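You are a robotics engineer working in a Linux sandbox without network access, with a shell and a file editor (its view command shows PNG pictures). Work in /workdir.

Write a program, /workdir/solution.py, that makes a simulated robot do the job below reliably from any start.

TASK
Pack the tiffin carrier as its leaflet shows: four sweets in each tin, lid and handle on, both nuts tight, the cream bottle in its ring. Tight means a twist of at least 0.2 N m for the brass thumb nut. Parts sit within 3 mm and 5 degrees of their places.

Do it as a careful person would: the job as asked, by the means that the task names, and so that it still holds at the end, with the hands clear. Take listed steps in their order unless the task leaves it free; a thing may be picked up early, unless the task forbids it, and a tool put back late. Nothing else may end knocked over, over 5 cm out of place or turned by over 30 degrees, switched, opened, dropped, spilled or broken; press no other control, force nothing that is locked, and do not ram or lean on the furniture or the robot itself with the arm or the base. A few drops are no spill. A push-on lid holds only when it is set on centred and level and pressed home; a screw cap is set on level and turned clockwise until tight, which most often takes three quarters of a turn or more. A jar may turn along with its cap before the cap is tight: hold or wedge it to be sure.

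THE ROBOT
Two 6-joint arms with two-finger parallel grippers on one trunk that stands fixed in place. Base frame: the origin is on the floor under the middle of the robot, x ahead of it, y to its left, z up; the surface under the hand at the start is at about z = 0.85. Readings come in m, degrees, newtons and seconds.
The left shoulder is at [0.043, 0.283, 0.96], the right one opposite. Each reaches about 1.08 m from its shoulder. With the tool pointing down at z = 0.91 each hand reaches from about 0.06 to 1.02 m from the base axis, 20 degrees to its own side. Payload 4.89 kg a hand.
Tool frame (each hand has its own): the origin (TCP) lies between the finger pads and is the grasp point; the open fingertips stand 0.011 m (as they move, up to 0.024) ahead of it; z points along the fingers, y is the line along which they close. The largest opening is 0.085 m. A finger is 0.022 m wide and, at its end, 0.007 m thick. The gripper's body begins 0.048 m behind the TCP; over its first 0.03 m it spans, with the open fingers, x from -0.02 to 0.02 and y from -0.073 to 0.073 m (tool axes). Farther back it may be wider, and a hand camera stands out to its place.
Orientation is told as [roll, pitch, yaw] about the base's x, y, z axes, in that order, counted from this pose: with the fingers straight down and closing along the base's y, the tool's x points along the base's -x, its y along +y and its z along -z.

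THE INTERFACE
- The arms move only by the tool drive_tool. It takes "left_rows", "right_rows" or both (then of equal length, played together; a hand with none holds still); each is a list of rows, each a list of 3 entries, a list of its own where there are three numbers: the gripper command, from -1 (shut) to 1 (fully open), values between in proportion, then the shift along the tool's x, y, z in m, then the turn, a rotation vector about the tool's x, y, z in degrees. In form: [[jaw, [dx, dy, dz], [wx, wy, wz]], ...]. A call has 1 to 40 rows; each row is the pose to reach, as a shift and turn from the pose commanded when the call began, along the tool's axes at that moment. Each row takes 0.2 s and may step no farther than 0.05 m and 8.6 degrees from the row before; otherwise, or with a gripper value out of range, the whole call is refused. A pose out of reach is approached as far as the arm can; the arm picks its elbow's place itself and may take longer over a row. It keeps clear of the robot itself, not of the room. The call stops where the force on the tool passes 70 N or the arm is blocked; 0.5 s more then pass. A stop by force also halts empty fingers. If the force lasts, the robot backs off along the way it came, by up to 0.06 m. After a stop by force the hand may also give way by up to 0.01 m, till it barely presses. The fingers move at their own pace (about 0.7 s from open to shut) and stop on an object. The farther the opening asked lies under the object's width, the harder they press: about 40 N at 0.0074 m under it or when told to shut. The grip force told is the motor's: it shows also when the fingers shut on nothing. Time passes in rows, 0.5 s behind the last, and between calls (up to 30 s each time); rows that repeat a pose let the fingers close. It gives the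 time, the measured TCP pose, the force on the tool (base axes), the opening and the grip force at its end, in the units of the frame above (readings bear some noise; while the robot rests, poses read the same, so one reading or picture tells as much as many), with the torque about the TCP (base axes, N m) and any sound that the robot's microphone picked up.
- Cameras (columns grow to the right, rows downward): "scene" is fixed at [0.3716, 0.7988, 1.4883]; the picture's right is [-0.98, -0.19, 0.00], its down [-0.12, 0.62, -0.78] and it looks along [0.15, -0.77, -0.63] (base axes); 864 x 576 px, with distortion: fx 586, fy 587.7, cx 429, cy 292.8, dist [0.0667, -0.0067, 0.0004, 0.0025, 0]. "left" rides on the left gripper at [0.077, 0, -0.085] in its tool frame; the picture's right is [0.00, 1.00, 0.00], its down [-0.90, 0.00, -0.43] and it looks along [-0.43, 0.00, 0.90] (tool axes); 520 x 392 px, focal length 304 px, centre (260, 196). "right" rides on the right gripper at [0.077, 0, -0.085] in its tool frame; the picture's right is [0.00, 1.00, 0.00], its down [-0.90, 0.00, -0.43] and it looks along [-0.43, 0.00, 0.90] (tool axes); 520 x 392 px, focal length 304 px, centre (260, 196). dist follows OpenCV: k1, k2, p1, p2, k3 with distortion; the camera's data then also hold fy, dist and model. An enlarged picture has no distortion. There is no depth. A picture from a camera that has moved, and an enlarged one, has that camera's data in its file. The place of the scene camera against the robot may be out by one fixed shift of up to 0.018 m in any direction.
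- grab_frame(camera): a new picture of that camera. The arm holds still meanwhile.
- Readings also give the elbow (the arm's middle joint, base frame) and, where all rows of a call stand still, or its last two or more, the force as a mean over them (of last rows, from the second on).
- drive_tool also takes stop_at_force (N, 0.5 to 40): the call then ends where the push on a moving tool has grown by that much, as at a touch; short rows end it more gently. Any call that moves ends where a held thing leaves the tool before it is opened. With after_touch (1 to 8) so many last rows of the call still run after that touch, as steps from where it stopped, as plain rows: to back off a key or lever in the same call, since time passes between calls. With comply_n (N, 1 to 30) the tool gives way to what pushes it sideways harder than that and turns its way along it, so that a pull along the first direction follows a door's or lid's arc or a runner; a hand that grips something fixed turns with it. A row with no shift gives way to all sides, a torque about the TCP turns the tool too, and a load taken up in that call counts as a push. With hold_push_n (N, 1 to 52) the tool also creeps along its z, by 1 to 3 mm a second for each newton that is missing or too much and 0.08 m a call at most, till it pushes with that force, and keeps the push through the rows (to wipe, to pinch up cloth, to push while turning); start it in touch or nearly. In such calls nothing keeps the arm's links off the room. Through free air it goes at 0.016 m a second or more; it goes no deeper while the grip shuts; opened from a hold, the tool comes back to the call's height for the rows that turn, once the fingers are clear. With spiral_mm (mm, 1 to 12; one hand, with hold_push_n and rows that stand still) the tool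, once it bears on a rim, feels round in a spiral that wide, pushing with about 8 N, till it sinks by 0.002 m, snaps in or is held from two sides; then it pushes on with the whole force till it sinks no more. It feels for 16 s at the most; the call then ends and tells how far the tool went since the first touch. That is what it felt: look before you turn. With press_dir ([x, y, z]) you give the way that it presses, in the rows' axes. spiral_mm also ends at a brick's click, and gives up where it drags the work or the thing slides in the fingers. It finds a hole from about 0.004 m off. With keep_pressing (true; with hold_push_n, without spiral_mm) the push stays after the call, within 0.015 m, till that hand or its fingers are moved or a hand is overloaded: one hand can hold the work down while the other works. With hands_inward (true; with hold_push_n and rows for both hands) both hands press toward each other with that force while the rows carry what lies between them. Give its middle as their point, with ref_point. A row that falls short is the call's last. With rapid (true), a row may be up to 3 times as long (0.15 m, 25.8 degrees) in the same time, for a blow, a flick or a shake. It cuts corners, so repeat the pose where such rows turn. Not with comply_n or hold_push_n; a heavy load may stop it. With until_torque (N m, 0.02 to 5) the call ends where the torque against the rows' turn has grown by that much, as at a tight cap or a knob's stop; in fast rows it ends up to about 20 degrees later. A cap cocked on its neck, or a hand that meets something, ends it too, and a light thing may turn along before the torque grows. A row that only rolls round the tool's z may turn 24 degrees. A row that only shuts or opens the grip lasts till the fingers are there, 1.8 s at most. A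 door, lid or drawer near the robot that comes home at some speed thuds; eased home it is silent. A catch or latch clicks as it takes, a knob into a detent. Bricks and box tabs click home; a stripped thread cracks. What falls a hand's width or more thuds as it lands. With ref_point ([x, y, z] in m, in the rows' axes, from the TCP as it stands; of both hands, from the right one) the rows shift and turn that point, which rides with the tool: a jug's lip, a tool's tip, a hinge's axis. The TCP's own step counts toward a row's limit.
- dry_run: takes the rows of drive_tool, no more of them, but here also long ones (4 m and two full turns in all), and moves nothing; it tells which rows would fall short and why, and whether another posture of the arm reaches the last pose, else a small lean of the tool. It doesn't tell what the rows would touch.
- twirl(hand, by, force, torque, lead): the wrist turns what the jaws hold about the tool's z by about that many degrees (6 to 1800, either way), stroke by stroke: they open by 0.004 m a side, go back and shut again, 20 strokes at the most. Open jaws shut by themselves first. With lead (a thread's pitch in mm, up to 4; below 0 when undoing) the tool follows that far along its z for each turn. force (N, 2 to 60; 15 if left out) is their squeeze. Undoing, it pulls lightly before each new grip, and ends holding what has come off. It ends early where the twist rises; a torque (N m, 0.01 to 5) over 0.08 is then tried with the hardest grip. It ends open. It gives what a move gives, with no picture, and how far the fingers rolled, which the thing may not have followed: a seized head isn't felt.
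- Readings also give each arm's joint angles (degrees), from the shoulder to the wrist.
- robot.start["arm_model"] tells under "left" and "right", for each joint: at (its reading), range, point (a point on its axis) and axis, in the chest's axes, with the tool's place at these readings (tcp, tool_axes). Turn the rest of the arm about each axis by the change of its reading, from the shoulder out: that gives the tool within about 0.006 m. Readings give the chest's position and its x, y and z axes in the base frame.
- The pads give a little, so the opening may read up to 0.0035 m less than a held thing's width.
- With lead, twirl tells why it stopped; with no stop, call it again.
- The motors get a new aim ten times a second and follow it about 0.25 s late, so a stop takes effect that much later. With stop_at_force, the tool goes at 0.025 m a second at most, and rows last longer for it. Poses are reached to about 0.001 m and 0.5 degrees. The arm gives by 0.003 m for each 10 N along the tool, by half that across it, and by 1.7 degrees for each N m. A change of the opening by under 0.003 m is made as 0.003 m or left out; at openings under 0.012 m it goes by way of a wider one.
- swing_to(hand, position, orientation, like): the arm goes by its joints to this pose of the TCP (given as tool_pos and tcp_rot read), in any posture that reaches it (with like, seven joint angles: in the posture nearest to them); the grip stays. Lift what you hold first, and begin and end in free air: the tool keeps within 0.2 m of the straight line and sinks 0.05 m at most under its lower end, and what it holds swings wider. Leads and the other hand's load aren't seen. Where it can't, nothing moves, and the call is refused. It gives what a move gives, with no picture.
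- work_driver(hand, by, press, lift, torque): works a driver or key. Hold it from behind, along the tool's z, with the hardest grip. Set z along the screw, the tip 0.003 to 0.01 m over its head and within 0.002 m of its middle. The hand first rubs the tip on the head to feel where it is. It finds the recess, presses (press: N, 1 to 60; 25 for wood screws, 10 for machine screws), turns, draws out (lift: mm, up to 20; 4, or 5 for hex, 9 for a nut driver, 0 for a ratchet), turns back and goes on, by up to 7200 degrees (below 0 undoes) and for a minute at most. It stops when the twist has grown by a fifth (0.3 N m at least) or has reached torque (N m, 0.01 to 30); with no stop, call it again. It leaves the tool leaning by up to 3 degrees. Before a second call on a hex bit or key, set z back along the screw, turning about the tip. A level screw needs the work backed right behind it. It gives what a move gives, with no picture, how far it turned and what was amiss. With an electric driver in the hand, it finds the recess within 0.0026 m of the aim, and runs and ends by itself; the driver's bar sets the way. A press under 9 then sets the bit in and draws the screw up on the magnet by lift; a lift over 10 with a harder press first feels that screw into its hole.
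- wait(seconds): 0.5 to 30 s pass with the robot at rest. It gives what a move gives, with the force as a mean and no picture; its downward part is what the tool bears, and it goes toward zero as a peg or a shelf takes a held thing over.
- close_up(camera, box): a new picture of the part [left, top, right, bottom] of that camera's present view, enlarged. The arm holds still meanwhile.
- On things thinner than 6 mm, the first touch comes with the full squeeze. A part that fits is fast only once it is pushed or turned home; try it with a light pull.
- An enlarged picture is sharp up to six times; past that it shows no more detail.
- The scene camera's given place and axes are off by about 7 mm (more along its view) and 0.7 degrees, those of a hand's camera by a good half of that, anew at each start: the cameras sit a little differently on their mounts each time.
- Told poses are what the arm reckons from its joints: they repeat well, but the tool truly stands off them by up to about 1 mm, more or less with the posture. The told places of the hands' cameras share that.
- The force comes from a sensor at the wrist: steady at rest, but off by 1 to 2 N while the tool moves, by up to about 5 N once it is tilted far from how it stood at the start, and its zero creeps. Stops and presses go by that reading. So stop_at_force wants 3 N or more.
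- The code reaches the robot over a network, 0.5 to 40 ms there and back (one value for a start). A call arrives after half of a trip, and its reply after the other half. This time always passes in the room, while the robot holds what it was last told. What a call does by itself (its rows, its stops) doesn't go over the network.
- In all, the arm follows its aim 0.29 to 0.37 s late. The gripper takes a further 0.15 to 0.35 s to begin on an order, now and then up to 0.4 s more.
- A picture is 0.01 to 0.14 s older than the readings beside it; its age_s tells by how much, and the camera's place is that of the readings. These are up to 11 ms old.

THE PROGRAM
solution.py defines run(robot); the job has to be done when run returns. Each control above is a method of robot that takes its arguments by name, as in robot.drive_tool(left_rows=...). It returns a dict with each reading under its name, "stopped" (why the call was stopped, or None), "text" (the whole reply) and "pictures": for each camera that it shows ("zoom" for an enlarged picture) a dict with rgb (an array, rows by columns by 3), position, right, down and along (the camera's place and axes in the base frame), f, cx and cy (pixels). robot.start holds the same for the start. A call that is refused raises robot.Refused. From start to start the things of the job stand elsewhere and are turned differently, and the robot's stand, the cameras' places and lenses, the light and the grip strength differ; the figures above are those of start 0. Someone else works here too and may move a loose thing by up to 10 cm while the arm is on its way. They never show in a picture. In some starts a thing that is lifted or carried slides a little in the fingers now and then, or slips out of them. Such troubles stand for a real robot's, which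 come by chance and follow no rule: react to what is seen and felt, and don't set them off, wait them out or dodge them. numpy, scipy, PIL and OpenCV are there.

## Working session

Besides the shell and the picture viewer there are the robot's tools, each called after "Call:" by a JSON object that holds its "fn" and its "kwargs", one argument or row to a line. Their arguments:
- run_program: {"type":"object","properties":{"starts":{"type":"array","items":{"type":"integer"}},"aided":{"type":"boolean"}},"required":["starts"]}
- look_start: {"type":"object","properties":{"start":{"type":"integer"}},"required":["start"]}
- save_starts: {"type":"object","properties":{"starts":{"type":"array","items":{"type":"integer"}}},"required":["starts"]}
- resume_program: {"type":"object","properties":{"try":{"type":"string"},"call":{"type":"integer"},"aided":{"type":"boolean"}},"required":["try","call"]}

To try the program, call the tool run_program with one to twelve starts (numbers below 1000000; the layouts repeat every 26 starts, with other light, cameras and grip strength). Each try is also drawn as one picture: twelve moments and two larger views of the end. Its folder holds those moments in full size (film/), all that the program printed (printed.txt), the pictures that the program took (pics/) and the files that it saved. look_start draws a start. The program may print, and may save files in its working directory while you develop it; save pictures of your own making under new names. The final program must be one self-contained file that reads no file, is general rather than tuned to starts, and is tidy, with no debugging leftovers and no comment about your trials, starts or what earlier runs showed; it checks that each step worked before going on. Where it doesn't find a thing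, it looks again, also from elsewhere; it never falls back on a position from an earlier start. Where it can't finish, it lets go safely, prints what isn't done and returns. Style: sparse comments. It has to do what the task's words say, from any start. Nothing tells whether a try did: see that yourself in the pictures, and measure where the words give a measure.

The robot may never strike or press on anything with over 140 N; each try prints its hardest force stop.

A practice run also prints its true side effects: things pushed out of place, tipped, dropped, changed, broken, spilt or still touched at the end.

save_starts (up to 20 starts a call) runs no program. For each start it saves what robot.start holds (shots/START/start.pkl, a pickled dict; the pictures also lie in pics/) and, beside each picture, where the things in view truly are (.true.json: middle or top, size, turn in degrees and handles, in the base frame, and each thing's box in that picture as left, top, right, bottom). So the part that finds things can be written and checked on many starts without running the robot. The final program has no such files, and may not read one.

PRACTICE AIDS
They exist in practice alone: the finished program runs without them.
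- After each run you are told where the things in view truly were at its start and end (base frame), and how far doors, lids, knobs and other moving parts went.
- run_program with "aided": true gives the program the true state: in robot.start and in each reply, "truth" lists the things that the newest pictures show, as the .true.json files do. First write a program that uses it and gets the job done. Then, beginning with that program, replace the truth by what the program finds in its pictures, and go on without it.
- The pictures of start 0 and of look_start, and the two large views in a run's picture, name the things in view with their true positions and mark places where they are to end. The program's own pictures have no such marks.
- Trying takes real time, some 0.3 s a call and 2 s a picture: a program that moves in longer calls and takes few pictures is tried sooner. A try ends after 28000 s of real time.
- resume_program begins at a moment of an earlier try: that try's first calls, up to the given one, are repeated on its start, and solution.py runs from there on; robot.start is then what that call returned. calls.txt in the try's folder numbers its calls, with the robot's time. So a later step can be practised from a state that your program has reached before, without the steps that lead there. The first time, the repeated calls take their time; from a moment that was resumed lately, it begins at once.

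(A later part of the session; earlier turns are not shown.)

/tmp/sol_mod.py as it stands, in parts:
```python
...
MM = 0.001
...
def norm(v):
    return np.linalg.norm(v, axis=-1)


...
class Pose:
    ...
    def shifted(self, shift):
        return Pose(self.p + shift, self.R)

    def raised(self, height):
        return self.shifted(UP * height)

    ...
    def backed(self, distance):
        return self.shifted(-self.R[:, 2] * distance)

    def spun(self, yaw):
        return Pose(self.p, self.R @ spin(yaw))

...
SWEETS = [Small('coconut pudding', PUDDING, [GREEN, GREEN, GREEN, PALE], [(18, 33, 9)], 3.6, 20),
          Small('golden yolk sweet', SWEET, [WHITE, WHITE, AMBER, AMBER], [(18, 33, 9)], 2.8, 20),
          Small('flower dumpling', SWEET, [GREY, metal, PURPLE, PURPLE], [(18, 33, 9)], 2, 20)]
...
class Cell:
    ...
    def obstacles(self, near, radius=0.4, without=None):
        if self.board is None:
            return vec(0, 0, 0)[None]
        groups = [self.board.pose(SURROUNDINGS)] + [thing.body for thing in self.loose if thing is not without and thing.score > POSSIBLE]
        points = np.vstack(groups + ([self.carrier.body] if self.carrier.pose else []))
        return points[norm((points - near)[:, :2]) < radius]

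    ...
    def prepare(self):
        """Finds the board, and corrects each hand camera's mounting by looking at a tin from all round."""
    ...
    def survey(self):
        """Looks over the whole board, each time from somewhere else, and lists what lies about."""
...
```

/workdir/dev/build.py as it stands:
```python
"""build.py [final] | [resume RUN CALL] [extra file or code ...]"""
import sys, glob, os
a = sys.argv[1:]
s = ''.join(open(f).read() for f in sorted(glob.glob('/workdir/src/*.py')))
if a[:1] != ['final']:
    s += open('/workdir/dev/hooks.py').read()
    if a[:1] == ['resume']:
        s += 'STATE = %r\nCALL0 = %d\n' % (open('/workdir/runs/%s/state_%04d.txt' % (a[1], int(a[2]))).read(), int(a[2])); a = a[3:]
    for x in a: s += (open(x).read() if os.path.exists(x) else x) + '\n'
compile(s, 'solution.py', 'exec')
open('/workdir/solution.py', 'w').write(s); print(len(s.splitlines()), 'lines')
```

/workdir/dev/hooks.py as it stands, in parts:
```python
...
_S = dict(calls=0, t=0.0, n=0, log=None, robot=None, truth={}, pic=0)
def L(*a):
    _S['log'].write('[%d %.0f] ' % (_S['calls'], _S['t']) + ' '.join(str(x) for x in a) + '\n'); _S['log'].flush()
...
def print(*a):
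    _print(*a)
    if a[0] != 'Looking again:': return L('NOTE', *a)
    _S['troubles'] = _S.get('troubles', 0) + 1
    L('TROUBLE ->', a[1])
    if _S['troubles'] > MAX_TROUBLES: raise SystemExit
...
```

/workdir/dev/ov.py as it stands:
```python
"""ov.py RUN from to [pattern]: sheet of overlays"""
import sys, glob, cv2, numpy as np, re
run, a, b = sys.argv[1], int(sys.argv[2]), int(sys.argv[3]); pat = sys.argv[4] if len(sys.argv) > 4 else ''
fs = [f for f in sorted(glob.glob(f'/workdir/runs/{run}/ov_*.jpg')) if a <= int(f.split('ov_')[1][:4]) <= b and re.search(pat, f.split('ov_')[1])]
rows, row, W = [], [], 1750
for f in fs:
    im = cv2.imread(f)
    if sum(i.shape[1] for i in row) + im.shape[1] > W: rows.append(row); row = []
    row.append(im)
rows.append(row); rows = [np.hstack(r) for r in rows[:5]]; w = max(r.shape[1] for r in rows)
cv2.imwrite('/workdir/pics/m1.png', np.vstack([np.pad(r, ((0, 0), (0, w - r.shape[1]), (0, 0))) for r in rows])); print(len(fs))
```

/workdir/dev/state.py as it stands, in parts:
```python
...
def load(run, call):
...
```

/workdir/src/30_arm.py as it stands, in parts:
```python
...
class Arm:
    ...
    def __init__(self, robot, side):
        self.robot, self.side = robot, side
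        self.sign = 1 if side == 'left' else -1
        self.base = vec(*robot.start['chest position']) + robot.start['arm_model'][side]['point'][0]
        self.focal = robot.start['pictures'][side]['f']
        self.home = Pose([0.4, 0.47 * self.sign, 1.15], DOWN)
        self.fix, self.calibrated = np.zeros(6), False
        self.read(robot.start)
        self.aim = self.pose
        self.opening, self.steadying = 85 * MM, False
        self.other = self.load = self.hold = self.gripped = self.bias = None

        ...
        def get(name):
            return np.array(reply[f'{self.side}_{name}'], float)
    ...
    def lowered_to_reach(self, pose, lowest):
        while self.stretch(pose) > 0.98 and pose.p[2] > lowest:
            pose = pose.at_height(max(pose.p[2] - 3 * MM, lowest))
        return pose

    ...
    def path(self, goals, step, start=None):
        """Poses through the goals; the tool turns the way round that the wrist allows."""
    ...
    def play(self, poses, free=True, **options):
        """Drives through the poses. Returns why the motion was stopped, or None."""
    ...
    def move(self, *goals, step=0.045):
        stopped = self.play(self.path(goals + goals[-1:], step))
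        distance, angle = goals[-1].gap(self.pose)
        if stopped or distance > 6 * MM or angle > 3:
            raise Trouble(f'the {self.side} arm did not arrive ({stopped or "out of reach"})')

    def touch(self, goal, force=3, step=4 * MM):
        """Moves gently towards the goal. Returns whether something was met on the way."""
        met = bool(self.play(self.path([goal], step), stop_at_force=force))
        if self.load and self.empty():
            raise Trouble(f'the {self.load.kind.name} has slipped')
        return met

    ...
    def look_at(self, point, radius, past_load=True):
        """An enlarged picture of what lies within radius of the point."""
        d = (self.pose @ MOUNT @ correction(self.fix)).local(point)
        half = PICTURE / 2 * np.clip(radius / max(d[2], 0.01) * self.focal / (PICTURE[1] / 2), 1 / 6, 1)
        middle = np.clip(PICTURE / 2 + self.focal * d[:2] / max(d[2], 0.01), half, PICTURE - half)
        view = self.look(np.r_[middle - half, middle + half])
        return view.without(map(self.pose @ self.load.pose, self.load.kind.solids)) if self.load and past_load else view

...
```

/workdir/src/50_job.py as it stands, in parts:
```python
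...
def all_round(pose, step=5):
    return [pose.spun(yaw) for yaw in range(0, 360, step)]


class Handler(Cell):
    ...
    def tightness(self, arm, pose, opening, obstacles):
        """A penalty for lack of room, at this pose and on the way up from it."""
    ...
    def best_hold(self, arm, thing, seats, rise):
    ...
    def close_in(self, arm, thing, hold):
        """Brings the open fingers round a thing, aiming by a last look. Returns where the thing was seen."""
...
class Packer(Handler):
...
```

```bash
cd /workdir; for r in 025_start59 025_start57 025_start53; do echo == $r; python3 dev/lg.py $r | grep -E "coconu|TROUBLE" | sed 's/ c[0-9].*//' | cut -c1-150 | head -24; done; echo; python3 dev/lg.py 025_start52 | grep -E "flower|TROUBLE" | sed 's/ c[0-9].*//' | cut -c1-150; echo;  python3 dev/lg.py 029_start113 | grep -E "flower|coconu|TROUBLE|survey" | sed 's/ c[0-9].*//' | cut -c1-190; python3 dev/lg.py 029_start104 | grep -E "coconu" | cut -c1-190
```

```text
== 025_start59
160/144s coconu: icoc.63 r(578,-171 t0) g30.0/1.7 .77 .72 .65 .62
189/183s coconu: icoc.57 r(568,-298 t0) g30.0/0.6 .63 .68
   204 TROUBLE -> the coconut pudding has slipped
296/223s coconu: icoc.60 r(494,-200 t0) g29.2/1.4 .74 .71 .67 ASIDE
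315/281s coconu: icoc.59 l(499,70 t0) g29.6/1.1 .45 .44 .43 ASIDE
337/315s coconu: icoc.55 r(481,-100 t0) g29.2/0.6 .73 .76
   355 TROUBLE -> the coconut pudding has slipped
446/362s coconu: icoc.55 r(567,-297 t0) g29.6/1.8 .63 .71 .74 ASIDE
466/421s coconu: icoc.59 l(500,71 t0) g29.6/2.5 .51 .51 .46 T0.8 ASIDE
486/455s coconu: icoc.58 r(550,-150 t0) g29.6/1.5 .77 .73 .70 ASIDE
506/488s coconu: icoc.58 l(500,70 t0) g28.4/4.0 .52 .50 .40 T1.8 ASIDE
526/522s coconu: icoc.59 r(551,-150 t0) .72 .73
   541 TROUBLE -> the coconut pudding has slipped
630/568s coconu: icoc.51 r(480,-100 t0) g28.8/1.3 .74 .74 .76 ASIDE
651/627s coconu: icoc.49 l(500,72 t0) g29.6/2.3 .37 .38 .45 ASIDE
673/660s coconu: icoc.53 r(479,-98 t0) g28.4/1.1 .71 .73 .74 ASIDE
695/693s coconu: icoc.50 l(500,70 t0) g29.6/1.5 .37 .39 .43 ASIDE
717/727s coconu: icoc.53 r(480,-100 t0) g28.8/0.7 .64 .68
   734 TROUBLE -> the coconut pudding has slipped
== 025_start57
163/146s coconu: icoc.59 r(515,-215 t0)
   172 TROUBLE -> the coconut pudding is no longer there
264/183s coconu: icoc.59 r(539,-304 t0) g30.0/0.8 .36 .26 .60 ASIDE
284/242s coconu: icoc.59 r(490,10 t0) g29.6/0.6 .63 .54
   299 TROUBLE -> the coconut pudding has slipped
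389/284s coconu: icoc.56 r(702,-419 t0) g29.6/1.8 .51 .56
   404 TROUBLE -> the coconut pudding has slipped
494/362s coconu: icoc.50 r(490,11 t0) g28.8/1.1 .65 .56 .66 ASIDE
515/421s coconu: icoc.50 r(490,10 t0) g29.2/0.7 .68 .56 .64 ASIDE
534/448s coconu: icoc.53 r(490,10 t0) .65 .58 .66 ASIDE
552/475s coconu: icoc.52 r(489,10 t0) g28.8/0.8 .67 .57 .65 ASIDE
570/501s coconu: icoc.51 r(489,10 t0) g28.8/1.0 .63 .56 .65 ASIDE
589/528s coconu: icoc.49 r(488,10 t0) .63 .55 .65 ASIDE
608/556s coconu: icoc.51 r(489,10 t0) g28.8/0.5 .68 .56 .65 ASIDE
627/583s coconu: icoc.52 r(489,10 t0) g29.2/0.3 .65 .58 .67 ASIDE
645/610s coconu: icoc.51 r(489,10 t0) g28.4/0.4 .67 .55 .63 ASIDE
664/637s coconu: icoc.50 r(490,11 t0) g29.2/1.6 .64 .55 .66 ASIDE
== 025_start53
167/152s coconu: icoc.51 r(448,-149 t0) g30.4/1.0 .74 .73 .56 .58
199/190s coconu: icoc.56 r(517,-165 t0) g29.9/1.1 .72 .71 .44 .39
226/225s coconu: icoc.51 r(506,-223 t0) g29.1/2.6 .75 .68 .47 .45
253/259s coconu: icoc.54 r(626,-362 t0) g29.6/0.3 .66 .57
   267 TROUBLE -> the coconut pudding has slipped
360/301s coconu: icoc.47 r(626,-362 t0) g29.6/0.4 .65 .56 .73 ASIDE
381/360s coconu: icoc.47 r(470,-120 t0) g29.6/0.4 .72 .69 .75 ASIDE
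400/387s coconu: icoc.46 r(470,-120 t0) g29.6/0.6 .72 .70 .76 ASIDE
418/413s coconu: icoc.46 r(470,-120 t0) g28.9/1.3 .72 .72 .76 ASIDE
437/439s coconu: icoc.44 r(471,-120 t0) g29.6/0.7 .72 .73 .75 ASIDE
455/465s coconu: icoc.43 r(470,-120 t0) g29.1/0.5 .72 .69 .75 ASIDE
474/492s coconu: icoc.45 r(470,-120 t0) g29.1/0.8 .73 .69 .75 ASIDE
493/519s coconu: icoc.45 r(470,-120 t0) .74 .70 .75 ASIDE
512/546s coconu: icoc.44 r(470,-120 t0) g29.1/0.4 .72 .69 .74 ASIDE
531/572s coconu: icoc.46 r(470,-120 t0) g29.6/0.3 .73 .73 .75 ASIDE
550/599s coconu: icoc.45 r(470,-120 t0) .72 .68 .75 ASIDE
569/626s coconu: icoc.45 r(470,-120 t0) g29.1/0.6 .70 .68 .74 ASIDE
587/651s coconu: icoc.45 r(470,-120 t0) g29.6/0.8 .71 .70 .75 ASIDE

535/629s flower: iflo.58 r(577,-232 t0) g31.6/0.5 .53 .58 .48 .52
564/660s flower: iflo.65 r(727,-278 t0) g32.0/1.2 .58 .52
   579 TROUBLE -> the flower dumpling has slipped
668/699s flower: iflo.23
   676 TROUBLE -> the flower dumpling is no longer there
767/759s flower: iflo.62 r(728,-280 t0) g31.2/1.2 .60 .55 .55 ASIDE
787/817s flower: iflo.55 r(529,60 t0) g31.6/0.9 .58 .61
   802 TROUBLE -> the flower dumpling has slipped
893/858s flower: iflo.54 r(537,72 t0) g30.8/1.1 .57 .59 .53 ASIDE
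913/917s flower: iflo.57 r(529,61 t0) g30.8/1.3 .58 .60
   928 TROUBLE -> the flower dumpling has slipped
1017/957s flower: iflo.22
   1024 TROUBLE -> the flower dumpling is no longer there
1115/1017s flower: iflo.56 r(744,-165 t0) g30.8/0.8 .58 .57 .55 ASIDE
1136/1073s flower: iflo.54 r(530,61 t0) g30.0/1.9 .56 .60 .50 ASIDE
1154/1098s flower: iflo.53 r(530,61 t0) g30.8/1.0 .57 .61 .56 ASIDE
1173/1124s flower: iflo.53 r(530,60 t0) g30.8/1.0 .50 .62 .56 ASIDE
1191/1150s flower: iflo.54 r(529,60 t0) g30.8/1.7 .55 .58 .50 ASIDE
1209/1175s flower: iflo.55 r(530,60 t0) g30.8/1.2 .54 .58 .53 ASIDE
1227/1200s flower: iflo.56 r(529,60 t0) g30.8/0.6 .50 .60 .53 ASIDE

   133 survey coc 56 54 48 43 | gol 45 43 41 27/84 25/88 | flo 59 46 44/24 39 | thu 43 | cre 77
172/142s coconu: icoc.55 r(513,-368 t0) g30.4/0.9 .66 .62 .60 .58
202/179s coconu: icoc.51 r(816,-476 t0) .43
   215 TROUBLE -> the right arm did not arrive (stopped in row 1 (right hand): the held thing left the tool; the commanded pose is now the measured one)
   310 survey coc 45 44 42 | gol 47 46 45 29/85 | flo 61/23 59 51 38 | thu 47 | cre 80 | yel 100 | pin 100 | lid 100 | han 100
310/229s coconu: icoc.53 r(568,-70 t0) g30.4/1.4 .73 .61 .45 .47
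339/294s coconu: icoc.55 r(641,-249 t0) g30.0/1.1 .68 .57 .51 .42
368/325s coconu: icoc.50 r(570,-200 t0) g30.0/0.5 .66 .67 .59 .65
623/628s flower: iflo.59 r(759,-464 t0) .56 .57 .46 .49
653/661s flower: iflo.39 r(864,-419 t0) .37 .61 .41 .54
684/691s flower: iflo.37 r(842,-277 t0) g31.2/0.6 .39 .52 .41 .35
714/723s flower: iflo.63 r(831,-327 t24) .42 .54 .56 ASIDE
733/752s flower: iflo.57 r(599,-30 t0) .54 .49 .06
   750 TROUBLE -> the flower dumpling has slipped
   848 survey gol 22/89 | flo 29/84 | thu 50 | cre 56 26/85 | lid 100 | han 100
854/835s flower: iflo.16
   860 TROUBLE -> the next part was not found where it can be taken
   953 survey gol 25/88 22/22 22/85 | flo 28/84 | thu 41 | cre 75 | lid 100 | han 100
959/918s flower: iflo.22
   966 TROUBLE -> the next part was not found where it can be taken
   1056 survey gol | flo 31/85 | thu 44 | cre 79 | lid 100 | han 100
1056/969s flower: iflo.54 r(652,-14 t83) .45 .12
   1072 TROUBLE -> the flower dumpling has slipped
   1170 survey gol 22/89 | flo 46 | thu 45 20/31 | cre 59 26/88 | lid 100 | han 100
1170/1053s flower: iflo.54 r(617,-19 t0) g30.8/0.5 .54 .54 .49 .41
165/140s coconu: icoc.62 r(559,-153 t0) g30.4/1.4 .73 .74 .66 .66 c1.8/0
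194/176s coconu: icoc.61 r(754,-393 t0) g29.6/0.3 .59 .47 .43 .43 c1.7/0 c0.6/2
223/210s coconu: icoc.70 r(628,-430 t25) g30.0/1.1 .65 .70 .72 ASIDE
242/243s coconu: icoc.66 l(531,59 t0) g29.6/1.6 .58 .61 .48 .42 c1.6/4 c1.4/2 c0.3/4
272/281s coconu: icoc.70 r(434,-14 t30) g30.0/1.4 .64 .66 .62 ASIDE
295/315s coconu: icoc.71 l(530,59 t0) .65 .00
   311 TROUBLE -> the coconut pudding has slipped
405/369s coconu: icoc.52 r(531,60 t0) g29.6/1.5 .64 .64 .57 .53 c1.8/1 c0.7/3 c0.4/5 c1.9/1
```

View /workdir/runs/029_start104/film.png

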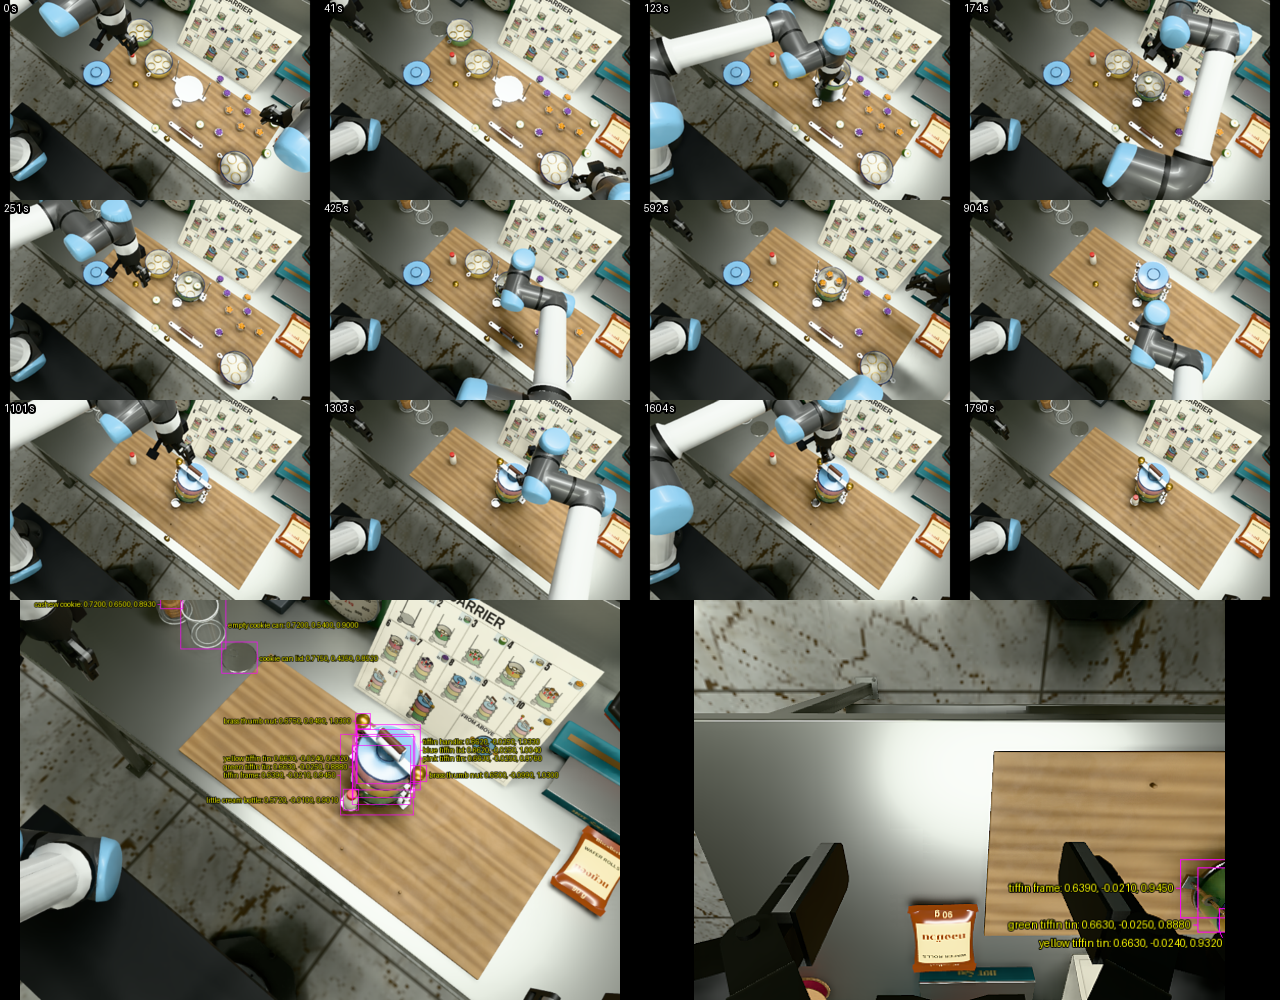

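```bash
cd /workdir; cat > dev/exp_soft.py <<'E'
def EXPERIMENT(robot):
    p = Packer(robot); p.prepare(); p.survey()
    rng = np.random.default_rng(int(robot.start['pictures']['left']['f'] * 1e4) + int(robot.start['pictures']['scene']['rgb'].sum() % 9973))
    truth = robot.start['truth'] if isinstance(robot.start['truth'], list) else robot.start['truth']['things']
    plans = {k: list(rng.permutation(list('ABCDEFFGHI'))) for k in SWEETS}
    things = [t for t in p.loose if t.kind.soft and t.score > 0.36 and t.pose.tilt < 35]
    ims = []
    for thing in sorted(things, key=lambda t: t.pose.p[1]):
        kind = thing.kind; mode = plans[kind].pop()
        same = [t for t in truth if t['name'] == kind.name]
        d = [norm(np.array(t['centre']) - thing.pose.p) for t in same]
        arm = p.arms[1]; out = []
        def grip(w):
            arm.opening = w; n = 0
            while arm.play([arm.aim] * 3, free=False) and n < 3: n += 1
            return n
        def shot(text):
            v = arm.look_at(thing.middle, 0.026)
            im = cv2.resize(v.rgb, (200, 150), interpolation=cv2.INTER_AREA); cv2.putText(im, text, (2, 14), 0, 0.5, (255, 0, 0), 1); ims.append(im)
        try:
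            hold = p.best_hold(arm, thing, all_round(thing.pose), 0.03)[1]
            if hold is None: continue
            if thing.pose.tilt > 5 and mode in 'FG': mode = 'B'
            p.close_in(arm, thing, hold); base = arm.aim
            ask = hold.shut - dict(A=1, B=2, C=3.5, D=2, E=3.5).get(mode, 0) * MM
            shot('%s%d %s' % (kind.name[:3], np.argmin(d), mode))
            for k in range(dict(F=6, G=3).get(mode, 1)):
                if mode == 'F' and k:
                    goal = min((base.spun(90 * (k % 2) * s) for s in (1, -1)), key=arm.effort)
                    if p.tightness(arm, goal, hold.open, p.obstacles(thing.middle, without=thing)) < np.inf:
                        arm.move(arm.aim.backed(0.03)); arm.move(goal.backed(0.03)); arm.touch(goal, step=8 * MM); out.append('r')
                if mode == 'G': arm.move(base.shifted(base.R[:, 1] * 2.5 * MM * (1 - k % 2)))
                if mode in 'DE':
                    grip(ask + 6.4 * MM); grip(ask + 3.2 * MM)
                n = grip(ask); sq = [arm.squeeze]
                for _ in range(2): n += grip(ask); sq.append(arm.squeeze)
                out.append('%s%.1f/%.1f' % ('!' * n, arm.width * 1e3, np.mean(sq)))
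                if mode in 'HI':
                    arm.play(arm.path([arm.lowered_to_reach(arm.aim.raised(0.05 if mode == 'H' else 0.18), 0.9)] * 2, 0.02))
                    out.append('z%.0f' % (arm.pose.p[2] * 1e3))
                grip(hold.open)
            shot('after')
            now = [t for t in _S['truth'].get('last', []) if t['name'] == kind.name]
            now = min(now, key=lambda t: norm(np.array(t['centre']) - thing.pose.p)) if now else None
            L('NOTE trial', kind.name[:3], np.argmin(d), 'd%.0f' % (min(d) * 1e3), 't%.0f' % thing.pose.tilt, mode, 'ask %.1f' % (ask * 1e3), ' '.join(out), now and {k: v for k, v in now.items() if k not in ('name', 'box', 'yaw', 'foot_top_z')})
            arm.move(arm.aim.backed(0.04))
        except Trouble as e:
            L('NOTE skipped', kind.name[:3], np.argmin(d), e)
            with contextlib.suppress(Trouble): arm.move(arm.aim.backed(0.03))
    ims += [ims[0] * 0] * (-len(ims) % 8)
    cv2.imwrite('g.png', np.vstack([np.hstack(ims[i:i + 8]) for i in range(0, len(ims), 8)])[..., ::-1])
E
python3 dev/build.py dev/exp_soft.py; python3 - <<'E'
import pickle
s=pickle.load(open('/workdir/shots/0/start.pkl','rb')); print(s.keys()); print(s['pictures'].keys(), s['pictures']['left']['f'])
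E
grep -n "truth" dev/exp_survey.py | head
```

```text
2032 lines
dict_keys(['stopped', 'text', 'time', 'left_tool_pos', 'left_tcp_rot', 'left_force', 'left_ft_torque', 'left_grip_width', 'left_finger_force', 'left_joint angles', 'left_elbow', 'right_tool_pos', 'right_tcp_rot', 'right_force', 'right_ft_torque', 'right_grip_width', 'right_finger_force', 'right_joint angles', 'right_elbow', 'chest position', 'chest axes', 'pictures', 'arm_model'])
dict_keys(['scene', 'right', 'left']) 303.5
6:        for t in (r['truth'] if isinstance(r['truth'], list) else r['truth']['things']):
```

Call:
{"fn": "run_program", "kwargs": {
  "starts": [104,102,103,105,106,107,113,114,59,57,69,66],
  "aided": true
}}

```text
start 104: the simulator could not run this start; take another

start 102: the simulator could not run this start; take another

start 103: the program ran to its end; ended at 443 s after 346 calls; force stops 0; side effects: none; picture: runs/030_start103/film.png
truly, at the start (base frame, m): tiffin frame middle [0.64, 0.023, 0.945], turned -90.0 degrees; green tiffin tin middle [0.746, 0.394, 0.882], turned 69.0 degrees; coconut pudding middle [0.611, -0.163, 0.868], turned -10.0 degrees; coconut pudding middle [0.542, -0.169, 0.868], turned 62.0 degrees; coconut pudding middle [0.53, -0.112, 0.868], turned -70.0 degrees; coconut pudding middle [0.606, -0.272, 0.868], turned -10.0 degrees; yellow tiffin tin middle [0.669, 0.198, 0.882], turned 0.0 degrees; golden yolk sweet middle [0.755, -0.361, 0.871], turned 65.0 degrees; golden yolk sweet middle [0.679, -0.254, 0.871], turned 107.0 degrees; golden yolk sweet middle [0.758, -0.132, 0.871], turned 150.0 degrees; golden yolk sweet middle [0.68, -0.122, 0.871], turned 141.0 degrees; pink tiffin tin middle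 [0.506, -0.292, 0.882], turned -90.0 degrees; flower dumpling middle [0.621, -0.375, 0.871], turned -63.0 degrees; flower dumpling middle [0.743, -0.254, 0.871], turned 107.0 degrees; flower dumpling middle [0.789, -0.051, 0.863], turned -13.0 degrees; flower dumpling middle [0.75, -0.192, 0.871], turned 92.0 degrees
truly, at the end (base frame, m): tiffin frame middle [0.64, 0.023, 0.945], turned -90.0 degrees; green tiffin tin middle [0.746, 0.394, 0.882], turned 69.0 degrees; coconut pudding middle [0.611, -0.164, 0.868], turned -8.0 degrees; coconut pudding middle [0.542, -0.169, 0.868], turned 62.0 degrees; coconut pudding middle [0.529, -0.112, 0.868], turned -66.0 degrees; coconut pudding middle [0.606, -0.272, 0.868], turned -13.0 degrees; yellow tiffin tin middle [0.669, 0.198, 0.882], turned 0.0 degrees; golden yolk sweet middle [0.754, -0.361, 0.871], turned 65.0 degrees; golden yolk sweet middle [0.679, -0.254, 0.871], turned 107.0 degrees; golden yolk sweet middle [0.784, -0.133, 0.863], turned 151.0 degrees; golden yolk sweet middle [0.679, -0.122, 0.871], turned 142.0 degrees; pink tiffin tin middle [0.506, -0.292, 0.882], turned -90.0 degrees; flower dumpling middle [0.621, -0.372, 0.871], turned -61.0 degrees; flower dumpling middle [0.743, -0.255, 0.871], turned 107.0 degrees; flower dumpling middle [0.789, -0.052, 0.863], turned -14.0 degrees; flower dumpling middle [0.751, -0.192, 0.871], turned 92.0 degrees

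start 105: the simulator could not run this start; take another

start 106: the simulator could not run this start; take another

start 107: the program ran to its end; ended at 315 s after 286 calls; force stops 0; side effects: none; picture: runs/030_start107/film.png
truly, at the start (base frame, m): tiffin frame middle [0.691, -0.02, 0.945], turned -90.0 degrees; green tiffin tin middle [0.795, 0.352, 0.882], turned -48.0 degrees; coconut pudding middle [0.675, -0.308, 0.868], turned 161.0 degrees; coconut pudding middle [0.607, -0.216, 0.868], turned 9.0 degrees; coconut pudding middle [0.481, -0.185, 0.865], turned -26.0 degrees; coconut pudding middle [0.644, -0.144, 0.868], turned 13.0 degrees; yellow tiffin tin middle [0.72, 0.155, 0.882], turned 0.0 degrees; golden yolk sweet middle [0.731, -0.363, 0.871], turned 90.0 degrees; golden yolk sweet middle [0.864, -0.313, 0.863], turned 52.0 degrees; golden yolk sweet middle [0.715, -0.248, 0.871], turned 169.0 degrees; golden yolk sweet middle [0.731, -0.165, 0.871], turned 141.0 degrees; pink tiffin tin middle [0.514, -0.405, 0.882], turned -80.0 degrees; flower dumpling middle [0.795, -0.363, 0.871], turned 90.0 degrees; flower dumpling middle [0.795, -0.297, 0.871], turned 107.0 degrees; flower dumpling middle [0.807, -0.179, 0.871], turned 115.0 degrees; flower dumpling middle [0.843, -0.12, 0.865], turned 98.0 degrees
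truly, at the end (base frame, m): tiffin frame middle [0.691, -0.02, 0.945], turned -90.0 degrees; green tiffin tin middle [0.795, 0.352, 0.882], turned -48.0 degrees; coconut pudding middle [0.675, -0.309, 0.868], turned 168.0 degrees; coconut pudding middle [0.607, -0.216, 0.868], turned 8.0 degrees; coconut pudding middle [0.481, -0.186, 0.865], turned -25.0 degrees; coconut pudding middle [0.644, -0.144, 0.868], turned 13.0 degrees; yellow tiffin tin middle [0.72, 0.155, 0.882], turned 0.0 degrees; golden yolk sweet middle [0.731, -0.363, 0.871], turned 90.0 degrees; golden yolk sweet middle [0.864, -0.313, 0.863], turned 51.0 degrees; golden yolk sweet middle [0.715, -0.249, 0.871], turned 168.0 degrees; golden yolk sweet middle [0.731, -0.165, 0.871], turned 147.0 degrees; pink tiffin tin middle [0.514, -0.405, 0.882], turned -80.0 degrees; flower dumpling middle [0.795, -0.363, 0.871], turned 90.0 degrees; flower dumpling middle [0.795, -0.297, 0.871], turned 107.0 degrees; flower dumpling middle [0.807, -0.179, 0.871], turned 115.0 degrees; flower dumpling middle [0.843, -0.12, 0.865], turned 98.0 degrees

start 113: the simulator could not run this start; take another

start 114: the simulator could not run this start; take another

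start 59: the simulator could not run this start; take another

start 57: the simulator could not run this start; take another

start 69: the simulator could not run this start; take another

start 66: the simulator could not run this start; take another
```

```bash
cd /workdir; df -h . /tmp | cat; du -sh runs; free -m; ls -d runs/030*; for d in runs/030*; do echo == $d; ls $d | grep -v "^ov_" | tr '\n' ' '; echo; [ -f $d/log.txt ] && grep -E "NOTE|Trace|Error" $d/log.txt | cut -c1-230; done
```

```text
Filesystem      Size  Used Avail Use% Mounted on
/dev/vda        252G  7.5G   74G  10% /
/dev/vda        252G  7.5G   74G  10% /
5.9G	runs
               total        used        free      shared  buff/cache   available
Mem:            3984         384        3570          13         280        3600
Swap:              0           0           0
runs/030_start102
runs/030_start103
runs/030_start104
runs/030_start105
runs/030_start106
runs/030_start107
runs/030_start113
runs/030_start114
runs/030_start57
runs/030_start59
runs/030_start66
runs/030_start69
== runs/030_start102
log.txt pics printed.txt solution.py 
== runs/030_start103
calls.txt film film.png g.png log.txt pics printed.txt solution.py 
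[149 101] NOTE trial flo 0 d1 t0 G ask 31.0 31.4/0.8 31.4/0.7 31.7/0.2 {'centre': [0.621, -0.372, 0.871], 'size': [0.033, 0.033, 0.026], 'tilt': 0}
[161 122] NOTE trial gol 0 d1 t0 D ask 28.2 32.0/10.8 {'centre': [0.754, -0.361, 0.871], 'size': [0.033, 0.033, 0.026], 'tilt': 0}
[174 145] NOTE trial coc 3 d1 t0 I ask 29.4 !29.4/0.3 z1069 {'centre': [0.606, -0.272, 0.868], 'size': [0.033, 0.033, 0.02], 'tilt': 0}
[186 162] NOTE trial flo 1 d1 t0 A ask 30.0 !30.4/0.1 {'centre': [0.743, -0.255, 0.871], 'size': [0.033, 0.033, 0.026], 'tilt': 0}
[197 179] NOTE trial gol 1 d1 t0 A ask 29.2 32.0/5.7 {'centre': [0.679, -0.254, 0.871], 'size': [0.033, 0.033, 0.026], 'tilt': 0}
[207 196] NOTE trial flo 3 d1 t0 C ask 27.5 28.8/3.0 {'centre': [0.751, -0.192, 0.871], 'size': [0.033, 0.033, 0.026], 'tilt': 0}
[217 213] NOTE trial coc 1 d0 t0 B ask 27.4 28.5/2.4 {'centre': [0.542, -0.169, 0.868], 'size': [0.033, 0.033, 0.02], 'tilt': 0}
[264 302] NOTE trial coc 0 d0 t0 F ask 29.4 30.1/1.2 r 30.4/1.4 r !30.7/0.0 r 30.1/1.3 r 29.4/0.4 r !29.1/0.4 {'centre': [0.611, -0.163, 0.868], 'size': [0.033, 0.033, 0.02], 'tilt': 0}
[276 322] NOTE trial gol 2 d1 t0 I ask 30.2 32.6/5.5 z1069 {'centre': [0.784, -0.133, 0.863], 'size': [0.033, 0.033, 0.026], 'tilt': 0}
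[321 404] NOTE trial gol 3 d1 t0 F ask 30.2 32.3/4.7 r 32.3/3.7 r 32.3/3.4 r 32.3/3.2 r 32.3/3.4 r 32.0/3.1 {'centre': [0.679, -0.122, 0.871], 'size': [0.033, 0.033, 0.026], 'tilt': 0}
[332 422] NOTE trial coc 2 d1 t0 H ask 29.4 30.1/1.2 z939 {'centre': [0.529, -0.112, 0.868], 'size': [0.033, 0.033, 0.02], 'tilt': 0}
[345 442] NOTE trial flo 2 d1 t0 E ask 27.5 28.5/2.5 {'centre': [0.789, -0.052, 0.863], 'size': [0.033, 0.033, 0.026], 'tilt': 0}
== runs/030_start104
log.txt pics printed.txt solution.py 
== runs/030_start105
log.txt pics printed.txt solution.py 
== runs/030_start106
log.txt pics printed.txt solution.py 
== runs/030_start107
calls.txt film film.png g.png log.txt pics printed.txt solution.py 
[143 86] NOTE trial gol 0 d1 t0 E ask 26.7 32.5/12.4 {'centre': [0.731, -0.363, 0.871], 'size': [0.033, 0.033, 0.026], 'tilt': 0}
[153 102] NOTE trial flo 0 d1 t0 B ask 29.0 29.9/1.5 {'centre': [0.795, -0.363, 0.871], 'size': [0.033, 0.033, 0.026], 'tilt': 0}
[190 164] NOTE trial gol 1 d1 t0 F ask 30.2 32.5/5.6 32.5/4.9 r 32.5/5.9 32.5/5.6 r 32.5/4.5 32.5/5.5 {'centre': [0.864, -0.313, 0.863], 'size': [0.033, 0.033, 0.026], 'tilt': 0}
[202 184] NOTE trial coc 0 d1 t0 I ask 29.4 30.4/1.2 z1069 {'centre': [0.675, -0.309, 0.868], 'size': [0.033, 0.033, 0.02], 'tilt': 0}
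[213 199] NOTE trial flo 1 d1 t0 C ask 27.5 28.4/2.1 {'centre': [0.795, -0.297, 0.871], 'size': [0.033, 0.033, 0.026], 'tilt': 0}
[225 219] NOTE trial gol 2 d1 t0 D ask 28.2 32.5/9.2 {'centre': [0.715, -0.249, 0.871], 'size': [0.033, 0.033, 0.026], 'tilt': 0}
[236 236] NOTE trial coc 1 d1 t0 H ask 29.4 30.4/2.0 z939 {'centre': [0.607, -0.216, 0.868], 'size': [0.033, 0.033, 0.02], 'tilt': 0}
[249 255] NOTE trial coc 2 d2 t24 B ask 27.4 !29.3/2.9 {'centre': [0.481, -0.186, 0.865], 'size': [0.033, 0.033, 0.02], 'tilt': 26}
[261 276] NOTE trial flo 2 d1 t0 A ask 30.0 !30.4/0.5 {'centre': [0.807, -0.179, 0.871], 'size': [0.033, 0.033, 0.026], 'tilt': 0}
[273 295] NOTE trial gol 3 d1 t0 H ask 30.2 32.5/2.7 z939 {'centre': [0.731, -0.165, 0.871], 'size': [0.033, 0.033, 0.026], 'tilt': 0}
[285 314] NOTE trial coc 3 d1 t0 D ask 27.4 28.4/3.7 {'centre': [0.644, -0.144, 0.868], 'size': [0.033, 0.033, 0.02], 'tilt': 0}
== runs/030_start113
log.txt pics printed.txt solution.py 
== runs/030_start114
log.txt pics printed.txt solution.py 
== runs/030_start57
log.txt pics printed.txt solution.py 
== runs/030_start59
log.txt pics printed.txt solution.py 
== runs/030_start66
log.txt pics printed.txt solution.py 
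== runs/030_start69
log.txt pics printed.txt solution.py 
```

```bash
cd /workdir; cat dev/runpics.py; ls runs/029_start104/pics | wc -l; ls runs/029_start104/pics | sed -n '1,6p'; python3 dev/ov.py 029_start104 405 436
```

```text
from lib import *
import re
def runinfo(run):
    d = f'/workdir/runs/{run}'
    calls = [int(l.split()[0]) for l in open(d + '/calls.txt') if 'grab_frame' in l or 'close_up' in l]
    fs = sorted(glob.glob(d + '/pics/*.png'), key=lambda f: int(os.path.basename(f).split('_')[0]))[3:]
    fix = []
    for l in open(d + '/log.txt', errors='replace'):
        m = re.search(r'calibrate True \[(.*?)\] \[(.*?)\]', l)
        if m: fix.append(np.r_[np.array(m[1].split(), float) * MM, np.radians(np.array(m[2].split(), float))])
    return dict(zip(calls, fs)), fix
def views_before(run, call, side, n=3, opening=.085):
    pics, fix = runinfo(run)
    cs = [c for c in pics if c <= call][-n:]
    return [View(loadpic(pics[c]), fix[side == 'r'], opening) for c in cs]
1184
000_left.json
000_left.png
000_right.json
000_right.png
000_scene.json
000_scene.png
16
```

View /workdir/pics/m1.png

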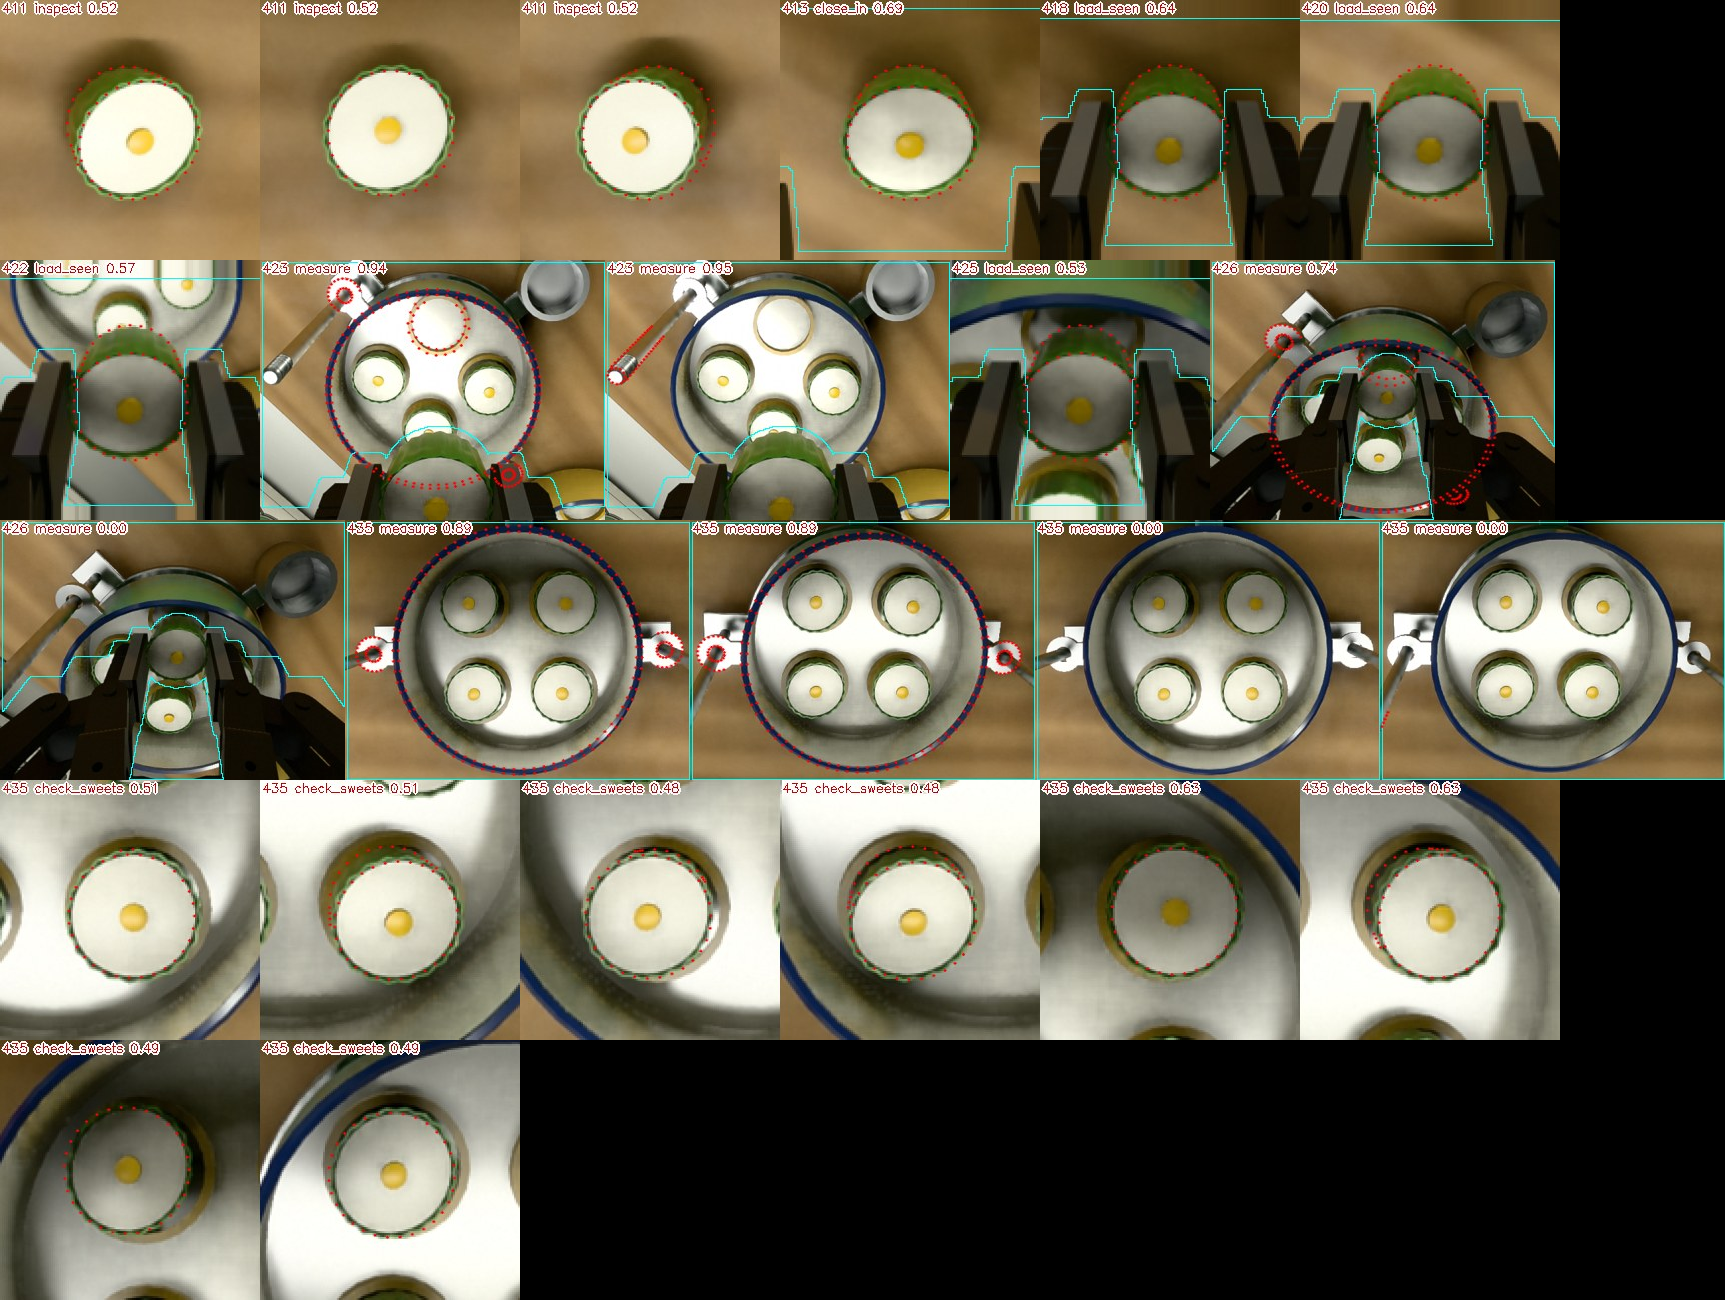

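View /workdir/runs/030_start103/g.png

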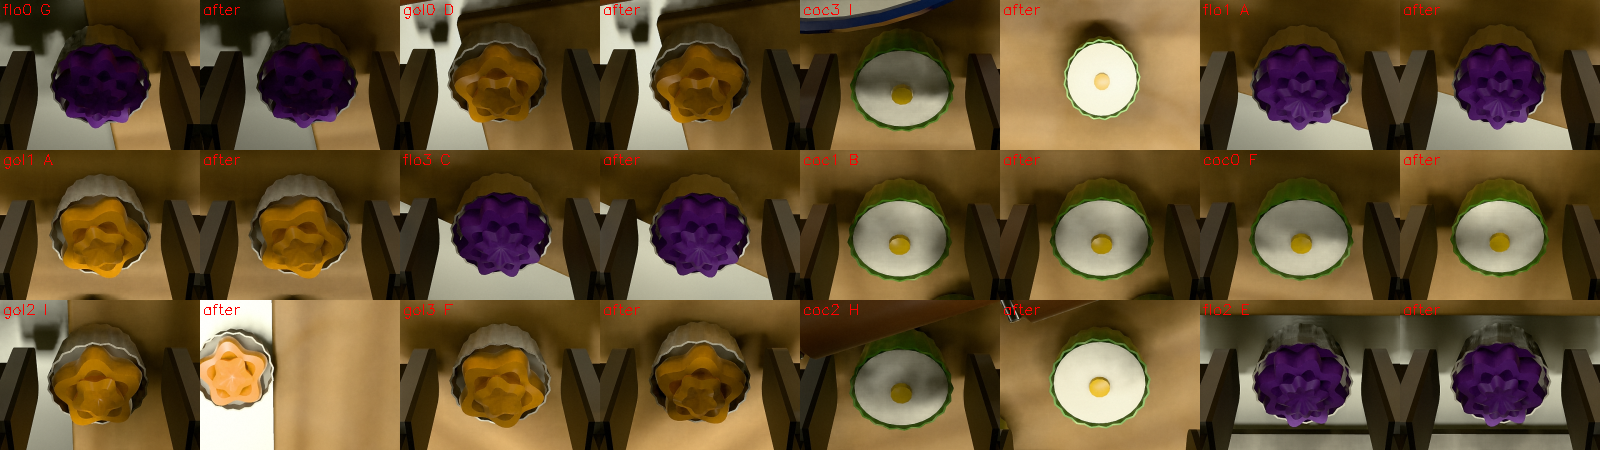

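```bash
cd /workdir; cat > dev/exp_soft2.py <<'E'
METHODS = dict(a=(36, 32.6, 29), b=(37, 33.8, 29.6), c=(35, 31.8, 28.4), d=(34.8, 29.4), e=(36.4, 33.1, 29.8))
def EXPERIMENT(robot):
    p = Packer(robot); p.prepare(); p.survey()
    rng = np.random.default_rng(int(robot.start['pictures']['scene']['rgb'].sum() % 9973))
    things = [t for t in p.loose if t.kind in (SWEETS[0], SWEETS[2]) and t.score > 0.36 and t.pose.tilt < 35]
    ims = []
    for thing in sorted(things, key=lambda t: t.pose.p[1]):
        kind = thing.kind; arm = p.arms[1]; out = []
        def grip(w):
            arm.opening = w * MM
            s = arm.play([arm.aim] * 2, free=False)
            return '%s%.1f/%.1f' % ('!' if s else '', arm.width * 1e3, arm.squeeze)
        def shot(text):
            v = arm.look_at(thing.middle, 0.026)
            im = cv2.resize(v.rgb, (200, 150), interpolation=cv2.INTER_AREA); cv2.putText(im, text, (2, 14), 0, 0.5, (255, 0, 0), 1); ims.append(im)
        try:
            hold = p.best_hold(arm, thing, all_round(thing.pose), 0.03)[1]
            if hold is None: continue
            p.close_in(arm, thing, hold); base = arm.aim
            shot(kind.name[:3])
            for mode in list(rng.permutation(list(METHODS))) + list(rng.permutation(list(METHODS))):
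                res = [grip(w) for w in METHODS[mode] + METHODS[mode][-1:]]
                L('NOTE trial', kind.name[:3], '%.0f,%.0f' % tuple(thing.pose.p[:2] * 1e3), mode, ' '.join(res))
                grip(hold.open / MM)
                if '!' in ''.join(res): break
                arm.play([base.shifted(base.R[:, 1] * rng.uniform(-0.5, 0.5) * MM)], free=False)
            shot('after ' + mode + '!' * ('!' in ''.join(res)))
            arm.move(arm.aim.backed(0.04))
        except Trouble as e:
            L('NOTE skipped', kind.name[:3], e)
            with contextlib.suppress(Trouble): arm.move(arm.aim.backed(0.03))
    ims += [ims[0] * 0] * (-len(ims) % 8)
    cv2.imwrite('g.png', np.vstack([np.hstack(ims[i:i + 8]) for i in range(0, len(ims), 8)])[..., ::-1])
E
python3 dev/build.py dev/exp_soft2.py; rm -rf runs/030_start{102,104,105,106,113,114,57,59,66,69} runs/028_* runs/015_start26/pics
```

```text
2014 lines
```

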